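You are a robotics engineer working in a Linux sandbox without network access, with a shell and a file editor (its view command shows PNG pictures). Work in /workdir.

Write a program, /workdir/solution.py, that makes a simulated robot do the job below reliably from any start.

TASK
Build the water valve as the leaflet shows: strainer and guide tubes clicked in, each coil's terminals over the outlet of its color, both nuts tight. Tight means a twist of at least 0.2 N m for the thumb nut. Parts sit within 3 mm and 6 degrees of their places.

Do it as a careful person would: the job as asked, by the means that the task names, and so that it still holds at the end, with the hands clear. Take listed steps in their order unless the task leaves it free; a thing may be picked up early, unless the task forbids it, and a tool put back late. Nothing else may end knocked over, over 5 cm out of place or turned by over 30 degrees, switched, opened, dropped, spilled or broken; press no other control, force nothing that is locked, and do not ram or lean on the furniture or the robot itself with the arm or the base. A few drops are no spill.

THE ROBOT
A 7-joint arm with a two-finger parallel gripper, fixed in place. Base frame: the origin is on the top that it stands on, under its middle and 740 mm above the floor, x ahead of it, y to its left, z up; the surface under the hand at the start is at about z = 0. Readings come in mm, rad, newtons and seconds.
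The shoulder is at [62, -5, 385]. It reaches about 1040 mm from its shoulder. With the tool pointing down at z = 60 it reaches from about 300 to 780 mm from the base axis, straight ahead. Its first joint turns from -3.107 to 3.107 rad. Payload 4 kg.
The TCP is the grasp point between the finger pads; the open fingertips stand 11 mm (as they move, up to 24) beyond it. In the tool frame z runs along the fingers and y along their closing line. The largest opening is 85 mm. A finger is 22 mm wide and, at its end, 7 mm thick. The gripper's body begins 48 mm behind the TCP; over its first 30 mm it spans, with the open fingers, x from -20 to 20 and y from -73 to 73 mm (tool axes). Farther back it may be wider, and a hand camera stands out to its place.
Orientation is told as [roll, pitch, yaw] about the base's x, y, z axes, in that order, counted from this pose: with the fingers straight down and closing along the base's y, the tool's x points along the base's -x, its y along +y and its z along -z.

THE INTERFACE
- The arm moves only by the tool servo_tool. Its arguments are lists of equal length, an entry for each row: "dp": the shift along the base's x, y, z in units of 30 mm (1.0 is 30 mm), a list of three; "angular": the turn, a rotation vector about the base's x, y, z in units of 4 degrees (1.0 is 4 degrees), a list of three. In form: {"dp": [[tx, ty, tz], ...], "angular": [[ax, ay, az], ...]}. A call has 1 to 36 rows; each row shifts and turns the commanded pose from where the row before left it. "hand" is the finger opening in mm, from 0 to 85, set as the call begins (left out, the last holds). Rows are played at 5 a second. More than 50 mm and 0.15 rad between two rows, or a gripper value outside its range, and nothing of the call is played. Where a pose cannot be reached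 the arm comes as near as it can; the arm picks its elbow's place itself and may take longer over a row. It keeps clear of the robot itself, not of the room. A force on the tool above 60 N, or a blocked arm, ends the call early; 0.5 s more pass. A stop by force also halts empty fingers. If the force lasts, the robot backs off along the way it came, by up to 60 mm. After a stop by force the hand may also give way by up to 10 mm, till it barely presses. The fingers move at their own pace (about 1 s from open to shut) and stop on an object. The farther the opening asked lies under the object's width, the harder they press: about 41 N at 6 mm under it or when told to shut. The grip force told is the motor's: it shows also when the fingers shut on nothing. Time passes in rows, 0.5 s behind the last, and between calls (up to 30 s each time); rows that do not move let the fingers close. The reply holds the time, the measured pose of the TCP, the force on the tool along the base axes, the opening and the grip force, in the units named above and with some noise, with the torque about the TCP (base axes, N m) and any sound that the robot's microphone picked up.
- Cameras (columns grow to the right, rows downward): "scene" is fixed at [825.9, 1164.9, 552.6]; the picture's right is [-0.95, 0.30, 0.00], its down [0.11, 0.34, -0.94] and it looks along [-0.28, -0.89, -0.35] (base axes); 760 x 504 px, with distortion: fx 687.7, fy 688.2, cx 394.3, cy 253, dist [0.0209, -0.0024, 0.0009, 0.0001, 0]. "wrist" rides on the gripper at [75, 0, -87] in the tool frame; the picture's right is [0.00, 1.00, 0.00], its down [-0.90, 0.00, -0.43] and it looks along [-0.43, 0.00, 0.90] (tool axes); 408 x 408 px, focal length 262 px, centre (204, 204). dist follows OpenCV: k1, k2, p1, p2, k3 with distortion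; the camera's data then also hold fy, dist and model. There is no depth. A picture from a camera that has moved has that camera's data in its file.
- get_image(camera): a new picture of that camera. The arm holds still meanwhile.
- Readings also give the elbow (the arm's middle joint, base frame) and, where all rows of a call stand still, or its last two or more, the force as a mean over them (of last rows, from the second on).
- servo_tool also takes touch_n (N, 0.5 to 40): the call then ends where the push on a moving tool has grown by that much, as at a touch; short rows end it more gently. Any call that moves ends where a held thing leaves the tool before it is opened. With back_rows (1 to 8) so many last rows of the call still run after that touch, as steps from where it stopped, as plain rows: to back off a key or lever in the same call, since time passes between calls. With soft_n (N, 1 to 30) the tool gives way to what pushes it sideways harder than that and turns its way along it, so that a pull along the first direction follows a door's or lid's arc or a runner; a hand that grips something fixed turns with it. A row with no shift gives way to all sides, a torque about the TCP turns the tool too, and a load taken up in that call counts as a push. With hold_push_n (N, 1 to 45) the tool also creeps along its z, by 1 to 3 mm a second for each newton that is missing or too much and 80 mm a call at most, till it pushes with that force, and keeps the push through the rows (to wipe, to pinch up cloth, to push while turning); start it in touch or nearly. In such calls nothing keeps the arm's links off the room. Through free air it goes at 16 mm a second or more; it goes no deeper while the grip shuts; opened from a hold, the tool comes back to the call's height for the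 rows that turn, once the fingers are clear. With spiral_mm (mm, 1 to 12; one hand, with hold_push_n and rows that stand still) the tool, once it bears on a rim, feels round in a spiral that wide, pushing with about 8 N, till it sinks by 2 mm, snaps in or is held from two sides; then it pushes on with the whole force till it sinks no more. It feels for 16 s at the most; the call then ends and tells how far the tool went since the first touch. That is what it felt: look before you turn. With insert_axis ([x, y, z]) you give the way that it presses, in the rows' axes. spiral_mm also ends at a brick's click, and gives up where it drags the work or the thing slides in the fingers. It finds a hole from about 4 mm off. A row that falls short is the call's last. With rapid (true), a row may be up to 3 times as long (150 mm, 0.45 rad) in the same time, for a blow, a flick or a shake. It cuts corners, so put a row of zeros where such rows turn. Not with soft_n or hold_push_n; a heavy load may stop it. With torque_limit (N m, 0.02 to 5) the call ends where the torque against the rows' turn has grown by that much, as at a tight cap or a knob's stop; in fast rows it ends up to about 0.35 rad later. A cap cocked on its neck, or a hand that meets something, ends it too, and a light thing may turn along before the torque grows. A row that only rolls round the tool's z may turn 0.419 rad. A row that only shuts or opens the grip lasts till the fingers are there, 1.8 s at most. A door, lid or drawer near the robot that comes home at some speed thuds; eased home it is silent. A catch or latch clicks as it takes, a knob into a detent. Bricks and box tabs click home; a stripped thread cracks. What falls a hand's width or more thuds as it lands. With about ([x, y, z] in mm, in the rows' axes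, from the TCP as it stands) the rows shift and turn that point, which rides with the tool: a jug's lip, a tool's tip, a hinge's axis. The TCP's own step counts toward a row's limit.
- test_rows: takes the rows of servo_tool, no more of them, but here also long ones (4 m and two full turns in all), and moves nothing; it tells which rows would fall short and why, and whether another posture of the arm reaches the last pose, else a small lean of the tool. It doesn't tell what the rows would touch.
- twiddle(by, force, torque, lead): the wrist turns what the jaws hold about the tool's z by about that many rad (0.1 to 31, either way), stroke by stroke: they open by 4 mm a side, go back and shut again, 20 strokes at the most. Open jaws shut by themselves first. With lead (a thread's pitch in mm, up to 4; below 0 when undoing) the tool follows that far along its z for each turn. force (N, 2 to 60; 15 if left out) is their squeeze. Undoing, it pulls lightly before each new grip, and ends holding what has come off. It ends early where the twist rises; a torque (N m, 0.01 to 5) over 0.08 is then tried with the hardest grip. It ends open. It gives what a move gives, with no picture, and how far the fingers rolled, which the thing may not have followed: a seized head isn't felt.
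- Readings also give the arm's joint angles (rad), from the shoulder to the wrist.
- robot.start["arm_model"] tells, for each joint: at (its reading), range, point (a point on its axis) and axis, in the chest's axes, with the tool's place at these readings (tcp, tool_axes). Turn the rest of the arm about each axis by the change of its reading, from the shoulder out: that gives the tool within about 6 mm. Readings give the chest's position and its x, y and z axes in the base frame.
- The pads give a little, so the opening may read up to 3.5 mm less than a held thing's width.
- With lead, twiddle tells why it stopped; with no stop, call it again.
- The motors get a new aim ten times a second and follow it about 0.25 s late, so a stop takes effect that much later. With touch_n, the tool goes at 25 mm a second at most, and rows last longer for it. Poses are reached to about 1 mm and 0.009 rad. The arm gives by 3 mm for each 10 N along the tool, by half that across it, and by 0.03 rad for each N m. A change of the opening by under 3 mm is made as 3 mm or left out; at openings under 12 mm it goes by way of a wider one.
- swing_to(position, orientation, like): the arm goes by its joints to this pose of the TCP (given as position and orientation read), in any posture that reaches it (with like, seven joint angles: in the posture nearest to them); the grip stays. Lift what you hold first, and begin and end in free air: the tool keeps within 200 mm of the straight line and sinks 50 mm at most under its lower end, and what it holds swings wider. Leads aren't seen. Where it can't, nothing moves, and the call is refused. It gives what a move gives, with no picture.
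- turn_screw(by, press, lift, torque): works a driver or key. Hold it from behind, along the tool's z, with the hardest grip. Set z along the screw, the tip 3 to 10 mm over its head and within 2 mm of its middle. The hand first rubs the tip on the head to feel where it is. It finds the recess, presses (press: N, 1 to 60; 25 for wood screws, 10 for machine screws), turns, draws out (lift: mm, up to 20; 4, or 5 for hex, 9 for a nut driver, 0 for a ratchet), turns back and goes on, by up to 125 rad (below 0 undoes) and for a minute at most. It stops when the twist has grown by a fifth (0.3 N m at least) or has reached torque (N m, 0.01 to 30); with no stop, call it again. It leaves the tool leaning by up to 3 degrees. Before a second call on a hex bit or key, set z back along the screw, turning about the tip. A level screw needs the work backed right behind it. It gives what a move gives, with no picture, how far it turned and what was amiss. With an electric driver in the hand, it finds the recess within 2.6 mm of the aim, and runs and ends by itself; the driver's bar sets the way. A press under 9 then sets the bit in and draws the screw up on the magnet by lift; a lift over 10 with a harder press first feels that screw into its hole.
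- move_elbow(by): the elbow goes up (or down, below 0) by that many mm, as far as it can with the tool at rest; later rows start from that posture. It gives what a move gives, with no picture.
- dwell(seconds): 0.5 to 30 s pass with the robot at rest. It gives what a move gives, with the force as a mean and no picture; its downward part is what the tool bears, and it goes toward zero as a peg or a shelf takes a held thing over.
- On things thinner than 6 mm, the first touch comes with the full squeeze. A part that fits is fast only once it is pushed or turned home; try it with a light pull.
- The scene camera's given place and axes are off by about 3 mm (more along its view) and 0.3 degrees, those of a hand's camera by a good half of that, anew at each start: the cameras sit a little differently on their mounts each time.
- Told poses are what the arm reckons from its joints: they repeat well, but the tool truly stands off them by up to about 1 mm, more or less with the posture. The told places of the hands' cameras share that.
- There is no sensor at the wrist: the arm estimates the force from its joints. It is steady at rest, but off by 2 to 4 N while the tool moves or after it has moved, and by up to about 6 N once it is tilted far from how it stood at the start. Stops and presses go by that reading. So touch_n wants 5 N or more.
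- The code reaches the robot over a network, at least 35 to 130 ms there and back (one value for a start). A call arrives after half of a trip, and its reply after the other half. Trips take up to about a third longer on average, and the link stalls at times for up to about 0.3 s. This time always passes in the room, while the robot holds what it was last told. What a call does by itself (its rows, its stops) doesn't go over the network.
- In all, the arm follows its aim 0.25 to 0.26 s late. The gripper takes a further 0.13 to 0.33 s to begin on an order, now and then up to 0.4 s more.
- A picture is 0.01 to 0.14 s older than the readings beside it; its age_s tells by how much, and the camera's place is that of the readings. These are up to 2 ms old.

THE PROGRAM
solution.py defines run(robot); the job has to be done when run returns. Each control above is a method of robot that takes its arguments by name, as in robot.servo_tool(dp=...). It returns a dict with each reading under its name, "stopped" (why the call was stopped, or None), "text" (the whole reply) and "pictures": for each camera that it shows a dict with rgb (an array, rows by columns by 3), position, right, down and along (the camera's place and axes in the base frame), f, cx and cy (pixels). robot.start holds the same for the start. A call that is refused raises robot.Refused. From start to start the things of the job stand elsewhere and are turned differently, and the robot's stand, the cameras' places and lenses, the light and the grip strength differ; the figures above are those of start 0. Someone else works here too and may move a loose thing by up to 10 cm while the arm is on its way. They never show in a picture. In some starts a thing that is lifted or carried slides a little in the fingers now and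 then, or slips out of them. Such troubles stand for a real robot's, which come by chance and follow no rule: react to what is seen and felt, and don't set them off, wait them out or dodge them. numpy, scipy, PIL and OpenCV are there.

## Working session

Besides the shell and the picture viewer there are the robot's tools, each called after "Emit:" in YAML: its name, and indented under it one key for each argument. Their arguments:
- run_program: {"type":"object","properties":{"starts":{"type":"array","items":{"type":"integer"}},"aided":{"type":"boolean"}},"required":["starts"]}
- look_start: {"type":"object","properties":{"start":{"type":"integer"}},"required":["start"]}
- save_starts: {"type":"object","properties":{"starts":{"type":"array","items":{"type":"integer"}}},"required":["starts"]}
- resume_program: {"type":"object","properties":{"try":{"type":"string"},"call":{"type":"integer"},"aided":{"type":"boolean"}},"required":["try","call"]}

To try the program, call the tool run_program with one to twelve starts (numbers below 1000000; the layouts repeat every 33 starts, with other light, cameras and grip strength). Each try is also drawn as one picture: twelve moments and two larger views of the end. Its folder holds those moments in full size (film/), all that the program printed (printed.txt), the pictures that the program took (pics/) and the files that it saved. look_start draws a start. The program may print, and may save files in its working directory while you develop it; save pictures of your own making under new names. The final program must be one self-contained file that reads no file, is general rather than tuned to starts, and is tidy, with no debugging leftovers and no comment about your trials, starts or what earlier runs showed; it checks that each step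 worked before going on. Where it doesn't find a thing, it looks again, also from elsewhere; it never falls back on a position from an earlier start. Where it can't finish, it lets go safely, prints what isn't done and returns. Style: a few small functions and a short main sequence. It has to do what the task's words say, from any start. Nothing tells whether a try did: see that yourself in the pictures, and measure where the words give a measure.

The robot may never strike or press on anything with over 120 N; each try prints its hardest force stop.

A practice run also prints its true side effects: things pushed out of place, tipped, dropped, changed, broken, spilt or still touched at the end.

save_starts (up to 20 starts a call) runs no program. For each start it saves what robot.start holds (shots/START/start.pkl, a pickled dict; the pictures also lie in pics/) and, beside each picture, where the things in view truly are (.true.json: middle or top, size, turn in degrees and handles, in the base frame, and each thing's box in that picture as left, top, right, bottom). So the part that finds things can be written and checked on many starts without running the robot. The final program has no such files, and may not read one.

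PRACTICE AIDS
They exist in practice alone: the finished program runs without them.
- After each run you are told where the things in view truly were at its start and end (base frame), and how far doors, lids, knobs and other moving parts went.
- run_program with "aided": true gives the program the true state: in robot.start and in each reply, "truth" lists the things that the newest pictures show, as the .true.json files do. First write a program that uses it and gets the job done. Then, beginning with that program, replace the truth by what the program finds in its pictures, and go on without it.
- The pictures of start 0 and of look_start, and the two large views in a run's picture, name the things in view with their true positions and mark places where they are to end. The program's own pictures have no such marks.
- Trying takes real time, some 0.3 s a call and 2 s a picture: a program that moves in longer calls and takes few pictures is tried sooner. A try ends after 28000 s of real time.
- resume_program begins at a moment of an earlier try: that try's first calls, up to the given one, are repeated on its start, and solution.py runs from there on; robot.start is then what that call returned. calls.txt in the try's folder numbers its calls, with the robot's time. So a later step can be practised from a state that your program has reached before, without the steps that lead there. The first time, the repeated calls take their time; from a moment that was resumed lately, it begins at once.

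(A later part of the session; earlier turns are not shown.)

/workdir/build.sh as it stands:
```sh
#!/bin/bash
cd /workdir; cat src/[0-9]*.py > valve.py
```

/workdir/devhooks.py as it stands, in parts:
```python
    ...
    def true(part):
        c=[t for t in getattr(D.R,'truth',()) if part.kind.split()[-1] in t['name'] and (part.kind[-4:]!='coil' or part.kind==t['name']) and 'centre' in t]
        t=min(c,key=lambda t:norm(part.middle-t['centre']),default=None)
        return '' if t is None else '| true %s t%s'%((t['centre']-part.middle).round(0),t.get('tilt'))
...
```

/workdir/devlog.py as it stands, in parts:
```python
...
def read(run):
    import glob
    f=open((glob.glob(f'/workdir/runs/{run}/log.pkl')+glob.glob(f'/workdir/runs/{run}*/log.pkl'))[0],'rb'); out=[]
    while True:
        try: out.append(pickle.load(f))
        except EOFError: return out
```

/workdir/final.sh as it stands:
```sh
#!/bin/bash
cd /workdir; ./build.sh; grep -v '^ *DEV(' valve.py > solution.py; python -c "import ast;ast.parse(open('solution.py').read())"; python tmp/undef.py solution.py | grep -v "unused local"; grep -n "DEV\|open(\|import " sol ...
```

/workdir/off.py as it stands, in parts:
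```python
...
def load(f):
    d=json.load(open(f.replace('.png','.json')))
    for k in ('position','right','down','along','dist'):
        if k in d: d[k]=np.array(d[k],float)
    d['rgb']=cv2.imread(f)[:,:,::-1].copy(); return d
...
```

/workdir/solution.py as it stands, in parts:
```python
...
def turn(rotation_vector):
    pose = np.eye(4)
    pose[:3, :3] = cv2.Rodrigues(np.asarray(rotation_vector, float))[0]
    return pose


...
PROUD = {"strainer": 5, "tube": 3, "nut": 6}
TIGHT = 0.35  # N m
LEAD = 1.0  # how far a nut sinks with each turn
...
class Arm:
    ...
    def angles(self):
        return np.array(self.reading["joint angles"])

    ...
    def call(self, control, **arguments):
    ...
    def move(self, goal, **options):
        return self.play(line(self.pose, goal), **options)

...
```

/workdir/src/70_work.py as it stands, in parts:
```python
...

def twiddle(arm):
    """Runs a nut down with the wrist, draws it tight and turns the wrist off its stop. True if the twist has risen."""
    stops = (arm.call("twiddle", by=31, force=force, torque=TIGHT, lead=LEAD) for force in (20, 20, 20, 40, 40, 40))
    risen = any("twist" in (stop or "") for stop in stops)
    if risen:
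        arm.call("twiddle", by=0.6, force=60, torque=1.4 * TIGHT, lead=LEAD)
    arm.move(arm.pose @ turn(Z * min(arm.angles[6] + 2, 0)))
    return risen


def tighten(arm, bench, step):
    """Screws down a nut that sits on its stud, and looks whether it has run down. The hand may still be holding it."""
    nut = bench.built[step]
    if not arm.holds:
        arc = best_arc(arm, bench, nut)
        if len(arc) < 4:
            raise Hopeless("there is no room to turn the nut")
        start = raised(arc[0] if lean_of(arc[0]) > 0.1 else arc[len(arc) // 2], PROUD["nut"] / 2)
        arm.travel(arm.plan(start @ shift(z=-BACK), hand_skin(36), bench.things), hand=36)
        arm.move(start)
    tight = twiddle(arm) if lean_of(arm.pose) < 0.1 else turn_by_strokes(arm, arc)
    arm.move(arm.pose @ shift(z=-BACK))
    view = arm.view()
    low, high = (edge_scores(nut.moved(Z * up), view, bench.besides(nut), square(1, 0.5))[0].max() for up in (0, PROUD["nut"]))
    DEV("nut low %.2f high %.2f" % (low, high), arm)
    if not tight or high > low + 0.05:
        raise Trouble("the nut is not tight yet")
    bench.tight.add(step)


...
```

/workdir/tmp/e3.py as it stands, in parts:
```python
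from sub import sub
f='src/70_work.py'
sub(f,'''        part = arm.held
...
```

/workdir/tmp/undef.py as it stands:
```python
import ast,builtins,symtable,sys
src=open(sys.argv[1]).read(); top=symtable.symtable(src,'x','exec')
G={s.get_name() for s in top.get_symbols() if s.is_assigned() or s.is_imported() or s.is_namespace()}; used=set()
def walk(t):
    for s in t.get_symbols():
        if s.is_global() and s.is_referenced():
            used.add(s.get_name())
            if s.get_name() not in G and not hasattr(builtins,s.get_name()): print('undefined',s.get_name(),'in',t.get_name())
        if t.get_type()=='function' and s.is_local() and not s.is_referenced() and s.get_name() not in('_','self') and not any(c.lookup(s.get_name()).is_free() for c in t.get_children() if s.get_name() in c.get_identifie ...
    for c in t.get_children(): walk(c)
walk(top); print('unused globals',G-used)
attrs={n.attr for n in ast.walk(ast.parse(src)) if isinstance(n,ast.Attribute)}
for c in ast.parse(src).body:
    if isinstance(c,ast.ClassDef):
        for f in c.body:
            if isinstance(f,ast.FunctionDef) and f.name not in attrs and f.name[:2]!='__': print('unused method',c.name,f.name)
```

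Emit:
run_program:
  starts: [1082,59,92,1065,42]
  aided: true

```text
start 1082: the program ran to its end; ended at 412 s after 167 calls; force stops 0; side effects: none; picture: runs/043_start1082/film.png
truly, at the start (base frame, mm): diaphragm middle [482.0, 61.0, 8.0], turned 60.0 degrees; valve plunger middle [622.0, 114.0, 17.0], turned 106.0 degrees; blue coil middle [308.0, 247.0, 14.0], turned -35.0 degrees; diaphragm middle [289.0, 351.0, 8.0], turned 44.0 degrees; valve plunger middle [413.0, 67.0, 20.0], turned 128.0 degrees; green coil middle [257.0, -253.0, 14.0], turned -139.0 degrees; diaphragm middle [680.0, 179.0, 8.0], turned -169.0 degrees; valve plunger middle [479.0, 310.0, 17.0], turned -148.0 degrees; brown coil middle [222.0, -41.0, 14.0], turned 124.0 degrees; coil yoke middle [114.0, -267.0, 7.0], turned -59.0 degrees; guide tube middle [684.0, 375.0, 12.0], turned 79.0 degrees; guide tube middle [757.0, 40.0, 12.0], turned 92.0 degrees; guide tube middle [376.0, 215.0, 12.0], turned 67.0 degrees; thumb nut middle [310.0, -153.0, 9.0], turned -59.0 degrees; thumb nut middle [211.0, 79.0, 9.0], turned -166.0 degrees; inlet strainer middle [452.0, 172.0, 14.0], turned -13.0 degrees
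truly, at the end (base frame, mm): diaphragm middle [482.0, 61.0, 8.0], turned 60.0 degrees; valve plunger middle [622.0, 114.0, 17.0], turned 106.0 degrees; blue coil middle [308.0, 247.0, 14.0], turned -35.0 degrees; diaphragm middle [289.0, 351.0, 8.0], turned 44.0 degrees; valve plunger middle [413.0, 67.0, 20.0], turned 128.0 degrees; green coil middle [257.0, -253.0, 14.0], turned -139.0 degrees; diaphragm middle [680.0, 179.0, 8.0], turned -169.0 degrees; valve plunger middle [479.0, 310.0, 17.0], turned -148.0 degrees; brown coil middle [222.0, -41.0, 14.0], turned 124.0 degrees; coil yoke middle [114.0, -267.0, 7.0], turned -59.0 degrees; guide tube middle [684.0, 375.0, 12.0], turned 79.0 degrees; guide tube middle [757.0, 40.0, 12.0], turned 92.0 degrees; guide tube middle [376.0, 215.0, 12.0], turned 67.0 degrees; thumb nut middle [310.0, -153.0, 9.0], turned -59.0 degrees; thumb nut middle [291.0, 15.0, 88.0], turned -164.0 degrees; inlet strainer middle [452.0, 172.0, 14.0], turned -13.0 degrees
the valve is built

start 59: the program ran to its end; ended at 466 s after 179 calls; force stops 0; side effects: none; picture: runs/043_start59/film.png
truly, at the start (base frame, mm): diaphragm middle [482.0, 61.0, 8.0], turned 60.0 degrees; valve plunger middle [622.0, 114.0, 17.0], turned 106.0 degrees; blue coil middle [308.0, 247.0, 14.0], turned -35.0 degrees; diaphragm middle [289.0, 351.0, 8.0], turned 44.0 degrees; valve plunger middle [413.0, 67.0, 20.0], turned 128.0 degrees; green coil middle [256.0, -253.0, 14.0], turned -139.0 degrees; diaphragm middle [681.0, 179.0, 8.0], turned -169.0 degrees; valve plunger middle [479.0, 310.0, 17.0], turned -148.0 degrees; brown coil middle [222.0, -42.0, 14.0], turned 124.0 degrees; coil yoke middle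 [114.0, -267.0, 7.0], turned -59.0 degrees; guide tube middle [684.0, 375.0, 12.0], turned 79.0 degrees; guide tube middle [757.0, 40.0, 12.0], turned 92.0 degrees; guide tube middle [376.0, 215.0, 12.0], turned 67.0 degrees; thumb nut middle [310.0, -153.0, 9.0], turned -59.0 degrees; thumb nut middle [211.0, 79.0, 9.0], turned -166.0 degrees; inlet strainer middle [452.0, 171.0, 14.0], turned -13.0 degrees
truly, at the end (base frame, mm): diaphragm middle [482.0, 61.0, 8.0], turned 60.0 degrees; valve plunger middle [622.0, 114.0, 17.0], turned 106.0 degrees; blue coil middle [308.0, 247.0, 14.0], turned -35.0 degrees; diaphragm middle [289.0, 351.0, 8.0], turned 44.0 degrees; valve plunger middle [413.0, 67.0, 20.0], turned 128.0 degrees; green coil middle [256.0, -253.0, 14.0], turned -139.0 degrees; diaphragm middle [681.0, 179.0, 8.0], turned -169.0 degrees; valve plunger middle [479.0, 310.0, 17.0], turned -148.0 degrees; brown coil middle [222.0, -42.0, 14.0], turned 124.0 degrees; coil yoke middle [114.0, -267.0, 7.0], turned -59.0 degrees; guide tube middle [684.0, 375.0, 12.0], turned 79.0 degrees; guide tube middle [757.0, 40.0, 12.0], turned 92.0 degrees; guide tube middle [376.0, 215.0, 12.0], turned 67.0 degrees; thumb nut middle [310.0, -153.0, 9.0], turned -59.0 degrees; thumb nut middle [291.0, 15.0, 88.0], turned 161.0 degrees; inlet strainer middle [452.0, 171.0, 14.0], turned -13.0 degrees
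the valve is built

start 92: the program ran to its end; ended at 412 s after 166 calls; force stops 0; side effects: none; picture: runs/043_start92/film.png
truly, at the start (base frame, mm): diaphragm middle [482.0, 61.0, 8.0], turned 60.0 degrees; valve plunger middle [622.0, 114.0, 17.0], turned 106.0 degrees; blue coil middle [308.0, 247.0, 14.0], turned -35.0 degrees; diaphragm middle [289.0, 351.0, 8.0], turned 44.0 degrees; valve plunger middle [413.0, 67.0, 20.0], turned 128.0 degrees; green coil middle [257.0, -253.0, 14.0], turned -139.0 degrees; diaphragm middle [680.0, 179.0, 8.0], turned -169.0 degrees; valve plunger middle [479.0, 310.0, 17.0], turned -148.0 degrees; brown coil middle [222.0, -41.0, 14.0], turned 124.0 degrees; coil yoke middle [114.0, -267.0, 7.0], turned -59.0 degrees; guide tube middle [684.0, 375.0, 12.0], turned 79.0 degrees; guide tube middle [757.0, 40.0, 12.0], turned 92.0 degrees; guide tube middle [376.0, 215.0, 12.0], turned 67.0 degrees; thumb nut middle [310.0, -153.0, 9.0], turned -59.0 degrees; thumb nut middle [211.0, 79.0, 9.0], turned -166.0 degrees; inlet strainer middle [452.0, 172.0, 14.0], turned -13.0 degrees
truly, at the end (base frame, mm): diaphragm middle [482.0, 61.0, 8.0], turned 60.0 degrees; valve plunger middle [622.0, 114.0, 17.0], turned 106.0 degrees; blue coil middle [308.0, 247.0, 14.0], turned -35.0 degrees; diaphragm middle [289.0, 351.0, 8.0], turned 44.0 degrees; valve plunger middle [413.0, 67.0, 20.0], turned 128.0 degrees; green coil middle [257.0, -253.0, 14.0], turned -139.0 degrees; diaphragm middle [680.0, 179.0, 8.0], turned -169.0 degrees; valve plunger middle [479.0, 310.0, 17.0], turned -148.0 degrees; brown coil middle [222.0, -41.0, 14.0], turned 124.0 degrees; coil yoke middle [114.0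, -267.0, 7.0], turned -59.0 degrees; guide tube middle [684.0, 375.0, 12.0], turned 79.0 degrees; guide tube middle [757.0, 40.0, 12.0], turned 92.0 degrees; guide tube middle [376.0, 215.0, 12.0], turned 67.0 degrees; thumb nut middle [310.0, -153.0, 9.0], turned -59.0 degrees; thumb nut middle [291.0, 15.0, 88.0], turned -166.0 degrees; inlet strainer middle [452.0, 172.0, 14.0], turned -13.0 degrees
the valve is built

start 1065: the program ran to its end; ended at 424 s after 165 calls; force stops 0; side effects: none; picture: runs/043_start1065/film.png
truly, at the start (base frame, mm): diaphragm middle [809.0, 127.0, 8.0], turned 152.0 degrees; valve plunger middle [382.0, 176.0, 17.0], turned -54.0 degrees; blue coil middle [329.0, -130.0, 14.0], turned 128.0 degrees; diaphragm middle [553.0, 353.0, 8.0], turned 93.0 degrees; valve plunger middle [290.0, -24.0, 20.0], turned -113.0 degrees; green coil middle [267.0, -185.0, 14.0], turned -3.0 degrees; diaphragm middle [336.0, 356.0, 8.0], turned 14.0 degrees; valve plunger middle [683.0, 77.0, 17.0], turned 178.0 degrees; brown coil middle [216.0, 140.0, 14.0], turned -118.0 degrees; coil yoke middle [55.0, -254.0, 7.0], turned 177.0 degrees; guide tube middle [640.0, 328.0, 12.0], turned 30.0 degrees; guide tube middle [449.0, 224.0, 12.0], turned -71.0 degrees; guide tube middle [658.0, 196.0, 12.0], turned 179.0 degrees; thumb nut middle [430.0, -64.0, 9.0], turned 57.0 degrees; thumb nut middle [150.0, -99.0, 9.0], turned -152.0 degrees; inlet strainer middle [505.0, 323.0, 14.0], turned 124.0 degrees
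truly, at the end (base frame, mm): diaphragm middle [809.0, 127.0, 8.0], turned 152.0 degrees; valve plunger middle [382.0, 176.0, 17.0], turned -54.0 degrees; blue coil middle [329.0, -130.0, 14.0], turned 128.0 degrees; diaphragm middle [553.0, 353.0, 8.0], turned 93.0 degrees; valve plunger middle [290.0, -24.0, 20.0], turned -113.0 degrees; green coil middle [267.0, -185.0, 14.0], turned -3.0 degrees; diaphragm middle [336.0, 356.0, 8.0], turned 14.0 degrees; valve plunger middle [683.0, 77.0, 17.0], turned 178.0 degrees; brown coil middle [216.0, 140.0, 14.0], turned -118.0 degrees; coil yoke middle [55.0, -254.0, 7.0], turned 177.0 degrees; guide tube middle [640.0, 328.0, 12.0], turned 30.0 degrees; guide tube middle [449.0, 224.0, 12.0], turned -71.0 degrees; guide tube middle [658.0, 196.0, 12.0], turned 179.0 degrees; thumb nut middle [255.0, -20.0, 88.0], turned -93.0 degrees; thumb nut middle [150.0, -99.0, 9.0], turned -152.0 degrees; inlet strainer middle [505.0, 323.0, 14.0], turned 124.0 degrees
the valve is built

start 42: the program ran to its end; ended at 451 s after 179 calls; force stops 0; side effects: none; picture: runs/043_start42/film.png
truly, at the start (base frame, mm): diaphragm middle [809.0, 127.0, 8.0], turned 152.0 degrees; valve plunger middle [382.0, 176.0, 17.0], turned -54.0 degrees; blue coil middle [329.0, -130.0, 14.0], turned 128.0 degrees; diaphragm middle [553.0, 353.0, 8.0], turned 93.0 degrees; valve plunger middle [290.0, -24.0, 20.0], turned -113.0 degrees; green coil middle [267.0, -185.0, 14.0], turned -3.0 degrees; diaphragm middle [336.0, 356.0, 8.0], turned 14.0 degrees; valve plunger middle [683.0, 77.0, 17.0], turned 178.0 degrees; brown coil middle [216.0, 140.0, 14.0], turned -118.0 degrees; coil yoke middle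 [55.0, -254.0, 7.0], turned 177.0 degrees; guide tube middle [640.0, 328.0, 12.0], turned 30.0 degrees; guide tube middle [449.0, 224.0, 12.0], turned -71.0 degrees; guide tube middle [658.0, 196.0, 12.0], turned 179.0 degrees; thumb nut middle [430.0, -64.0, 9.0], turned 57.0 degrees; thumb nut middle [150.0, -99.0, 9.0], turned -152.0 degrees; inlet strainer middle [505.0, 323.0, 14.0], turned 124.0 degrees
truly, at the end (base frame, mm): diaphragm middle [809.0, 127.0, 8.0], turned 152.0 degrees; valve plunger middle [382.0, 176.0, 17.0], turned -54.0 degrees; blue coil middle [329.0, -130.0, 14.0], turned 128.0 degrees; diaphragm middle [553.0, 353.0, 8.0], turned 93.0 degrees; valve plunger middle [290.0, -24.0, 20.0], turned -113.0 degrees; green coil middle [267.0, -185.0, 14.0], turned -3.0 degrees; diaphragm middle [336.0, 356.0, 8.0], turned 14.0 degrees; valve plunger middle [683.0, 77.0, 17.0], turned 178.0 degrees; brown coil middle [216.0, 140.0, 14.0], turned -118.0 degrees; coil yoke middle [55.0, -254.0, 7.0], turned 177.0 degrees; guide tube middle [640.0, 328.0, 12.0], turned 30.0 degrees; guide tube middle [449.0, 224.0, 12.0], turned -71.0 degrees; guide tube middle [658.0, 196.0, 12.0], turned 179.0 degrees; thumb nut middle [255.0, -20.0, 88.0], turned -108.0 degrees; thumb nut middle [150.0, -99.0, 9.0], turned -152.0 degrees; inlet strainer middle [505.0, 323.0, 14.0], turned 124.0 degrees
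the valve is built
```

```bash
cd /workdir && ./final.sh | tail -2; for d in runs/043_*; do echo; echo $d; cat $d/log.txt | tr -d '() ' | tr '|' ' '; done
```

```text
 1887 12011 95346 solution.py
0

runs/043_start1065
6.5:23M0.27F6129,94 6.1:23M0.41F11-2,93 5.7:23M0.32F11-142,93 5.4:23M0.22F980,92 5.0:23M0.34F10-58,92 4.6:23M0.24F10164,92 4.2:23M0.25F728,91 3.8:23M0.29F9-109,91 3.4:23M0.37F9110,91 3.1:23M0.32F9-30,90 2.7:23M0.16F11-169,90 2.3:23M0.14F753,89 1.9:23M0.33F9-85,89 1.5:23M0.28F8142,89 1.1:23M0.17F81,88 0.8:23M0.14F8-93,88 0.4:23M0.63F9-93,88 -0.0:3SM0.17F3-93,88 -0.1:21SM0.02F5-93,88
runs/043_start1082
6.5:23M-0.14F357,94 6.1:23M-0.08F3-80,93 5.7:23M-0.15F2148,93 5.3:23M-0.23F39,92 5.0:23M-0.06F1-130,92 4.6:23M-0.20F491,92 4.2:23M-0.14F1-47,91 3.8:23M-0.08F1176,91 3.4:23M-0.23F540,91 3.0:23M-0.13F3-100,90 2.7:23M-0.24F4122,90 2.3:23M-0.21F3-17,89 1.9:23M0.01F1-154,89 1.5:23M-0.23F270,89 1.1:23M-0.18F2-67,88 0.7:23M0.24F1-165,88 0.4:23M0.19F1-165,88 -0.0:3SM-0.07F4-164,88 -0.1:4SM0.06F4-165,88
runs/043_start42
6.5:23M0.13F3114,94 6.1:23M-0.03F3-24,93 5.7:23M0.21F4-162,93 5.3:23M-0.01F360,92 5.0:23M-0.18F3-77,92 4.6:23M0.17F3143,92 4.2:23M-0.01F54,91 3.8:23M0.00F4-135,91 3.4:23M-0.13F687,91 3.0:23M0.00F2-50,90 2.7:23M-0.05F3175,90 2.3:23M-0.01F535,89 1.9:23M0.05F5-104,89 1.5:23M0.21F3117,89 1.1:23M-0.12F3-21,88 0.7:23M0.37F3-108,88 0.4:23M0.42F4-108,88 -0.0:23M0.50F3-108,88 -0.4:1SM0.10F2-107,88 -0.4:0SM0.00F2-107,88
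runs/043_start59
6.5:23M-0.12F423,94 6.1:23M0.03F1-114,93 5.7:23M-0.05F1112,93 5.4:23M-0.14F3-28,92 5.0:23M-0.08F2-168,92 4.6:23M-0.01F254,92 4.2:23M-0.10F3-84,91 3.8:23M-0.06F1139,91 3.4:23M-0.06F55,91 3.1:23M-0.16F3-136,90 2.7:23M-0.02F185,90 2.3:23M-0.13F4-54,89 1.9:23M0.03F2169,89 1.5:23M-0.01F231,89 1.1:23M-0.23F1-103,88 0.8:23M0.20F1161,88 0.4:23M0.05F2161,88 -0.0:3SM-0.18F3161,88 -0.1:4SM-0.27F4161,88
runs/043_start92
6.5:23M0.23F556,94 6.1:23M0.23F5-82,93 5.7:23M0.08F8141,93 5.3:23M0.09F64,92 5.0:23M0.28F8-136,92 4.6:23M0.18F585,92 4.2:23M0.00F3-53,91 3.8:23M0.02F8169,91 3.4:23M0.23F231,91 3.0:23M0.22F4-104,90 2.7:23M0.09F5116,90 2.3:23M0.29F9-23,89 1.9:23M0.06F4-162,89 1.5:23M0.26F560,89 1.1:23M0.36F7-78,88 0.7:23M0.62F4-166,88 0.4:23M0.33F5-166,88 -0.0:2SM-0.07F3-165,88 -0.1:10SM0.06F2-166,88
```

```bash
cd /workdir && python - <<'E'
s=open('src/70_work.py').read()
a=s.index('def twiddle'); b=s.index('def tighten')
s=s[:a]+'''def twiddle(arm):
    """Runs a nut down with the wrist, draws it tight and turns the wrist off its stop. True if it ended at the twist."""
    to_go = PROUD["nut"] - LEAD / 20
    for force in (20, 20, 20, 40, 40, 40):
        risen = "twist" in (arm.call("twiddle", by=31, force=force, torque=TIGHT, lead=LEAD) or "")
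        to_go -= LEAD * arm.reading.get("fingers rolled", 0) / (2 * np.pi)
        if risen and to_go < 0:
            break
    arm.call("twiddle", by=0.6, force=60, torque=1.4 * TIGHT, lead=LEAD)
    arm.move(arm.pose @ turn(Z * min(arm.angles[6] + 2, 0)))
    return risen


'''+s[b:]
open('src/70_work.py','w').write(s)
E
./final.sh | tail -2; cp solution.py old/final_044.py; rm -rf old/src_044; cp -r src old/src_044; diff old/final_041.py solution.py | head -70
python - <<'E'
import glob,json
for lay in (15,19,21):
    for s in range(lay,1100,33):
        for f in glob.glob(f'/workdir/shots/{s}/**/*.true.json',recursive=True)[:2]:
            j=json.load(open(f)); j=j if isinstance(j,list) else j.get('things',j)
            print(lay,s,[(t.get('centre'),t.get('yaw')) for t in j if 'holder' in t['name']],end='; ')
    print()
E
```

```text
 1890 12028 95459 solution.py
0
335a336
> LEAD = 1.0  # how far a nut sinks with each turn
1716,1719c1717,1723
<     """Turns a nut with a leaning hand, to and fro along the arc. True once two strokes running have met the twist."""
<     width, stalled = HOLDS["nut"][0].width, False
<     for stroke in range(600 // len(arc)):
<         level = [raised(pose, PROUD["nut"] * max(0.5 - stroke * len(arc) / 720, 0)) for pose in arc]
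---
>     """Turns a nut with a leaning hand, to and fro along the arc. True once two strokes running have met the twist.
> 
>     A leaning arm may feel a twist where there is none, so that only counts after more turns than the thread has.
>     """
>     width, to_go, stalls = HOLDS["nut"][0].width, PROUD["nut"] + LEAD / 2, 0
>     for _ in range(900 // len(arc)):
>         level = [raised(pose, max(to_go, 0) / 2) for pose in arc]
1722c1726,1727
<         stopped = arm.play([raised(pose, -0.02 * row) for row, pose in enumerate(level[1:])], level[0], torque_limit=TIGHT)
---
>         stopped = arm.play([raised(pose, -0.02 * row) for row, pose in enumerate(level[1:])], level[0],
>                            torque_limit=3 * TIGHT if to_go > 0 else TIGHT)
1723a1729,1730
>         stalls = stalls + 1 if stopped and to_go <= 0 else 0
>         to_go -= LEAD * norm(rotation_between(arc[0], arc[reached])) / (2 * np.pi)
1725c1732
<         if stopped and stalled and reached < 6:
---
>         if stalls == 2:
1727d1733
<         stalled = stopped
1733,1737c1739,1746
<     """Runs a nut down with the wrist, draws it tight and turns the wrist off its stop. True if the twist has risen."""
<     stops = (arm.call("twiddle", by=31, force=force, torque=TIGHT, lead=1) for force in (20, 20, 20, 40, 40, 40))
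<     risen = any("twist" in (stop or "") for stop in stops)
<     if risen:
<         arm.call("twiddle", by=0.6, force=60, torque=1.4 * TIGHT, lead=1)
---
>     """Runs a nut down with the wrist, draws it tight and turns the wrist off its stop. True if it ended at the twist."""
>     to_go = PROUD["nut"] - LEAD / 20
>     for force in (20, 20, 20, 40, 40, 40):
>         risen = "twist" in (arm.call("twiddle", by=31, force=force, torque=TIGHT, lead=LEAD) or "")
>         to_go -= LEAD * arm.reading.get("fingers rolled", 0) / (2 * np.pi)
>         if risen and to_go < 0:
>             break
>     arm.call("twiddle", by=0.6, force=60, torque=1.4 * TIGHT, lead=LEAD)
15 15 []; 15 15 []; 15 114 []; 15 114 []; 15 147 []; 15 147 []; 
19 19 []; 19 19 []; 19 118 []; 19 118 []; 19 151 []; 19 151 []; 
21 21 [([542.0, 78.0, 8.0], -137.0)]; 21 21 [([542.0, 78.0, 8.0], -137.0)]; 21 120 [([542.0, 78.0, 8.0], -137.0)]; 21 120 [([542.0, 78.0, 8.0], -137.0)]; 21 153 []; 21 153 []; 
```

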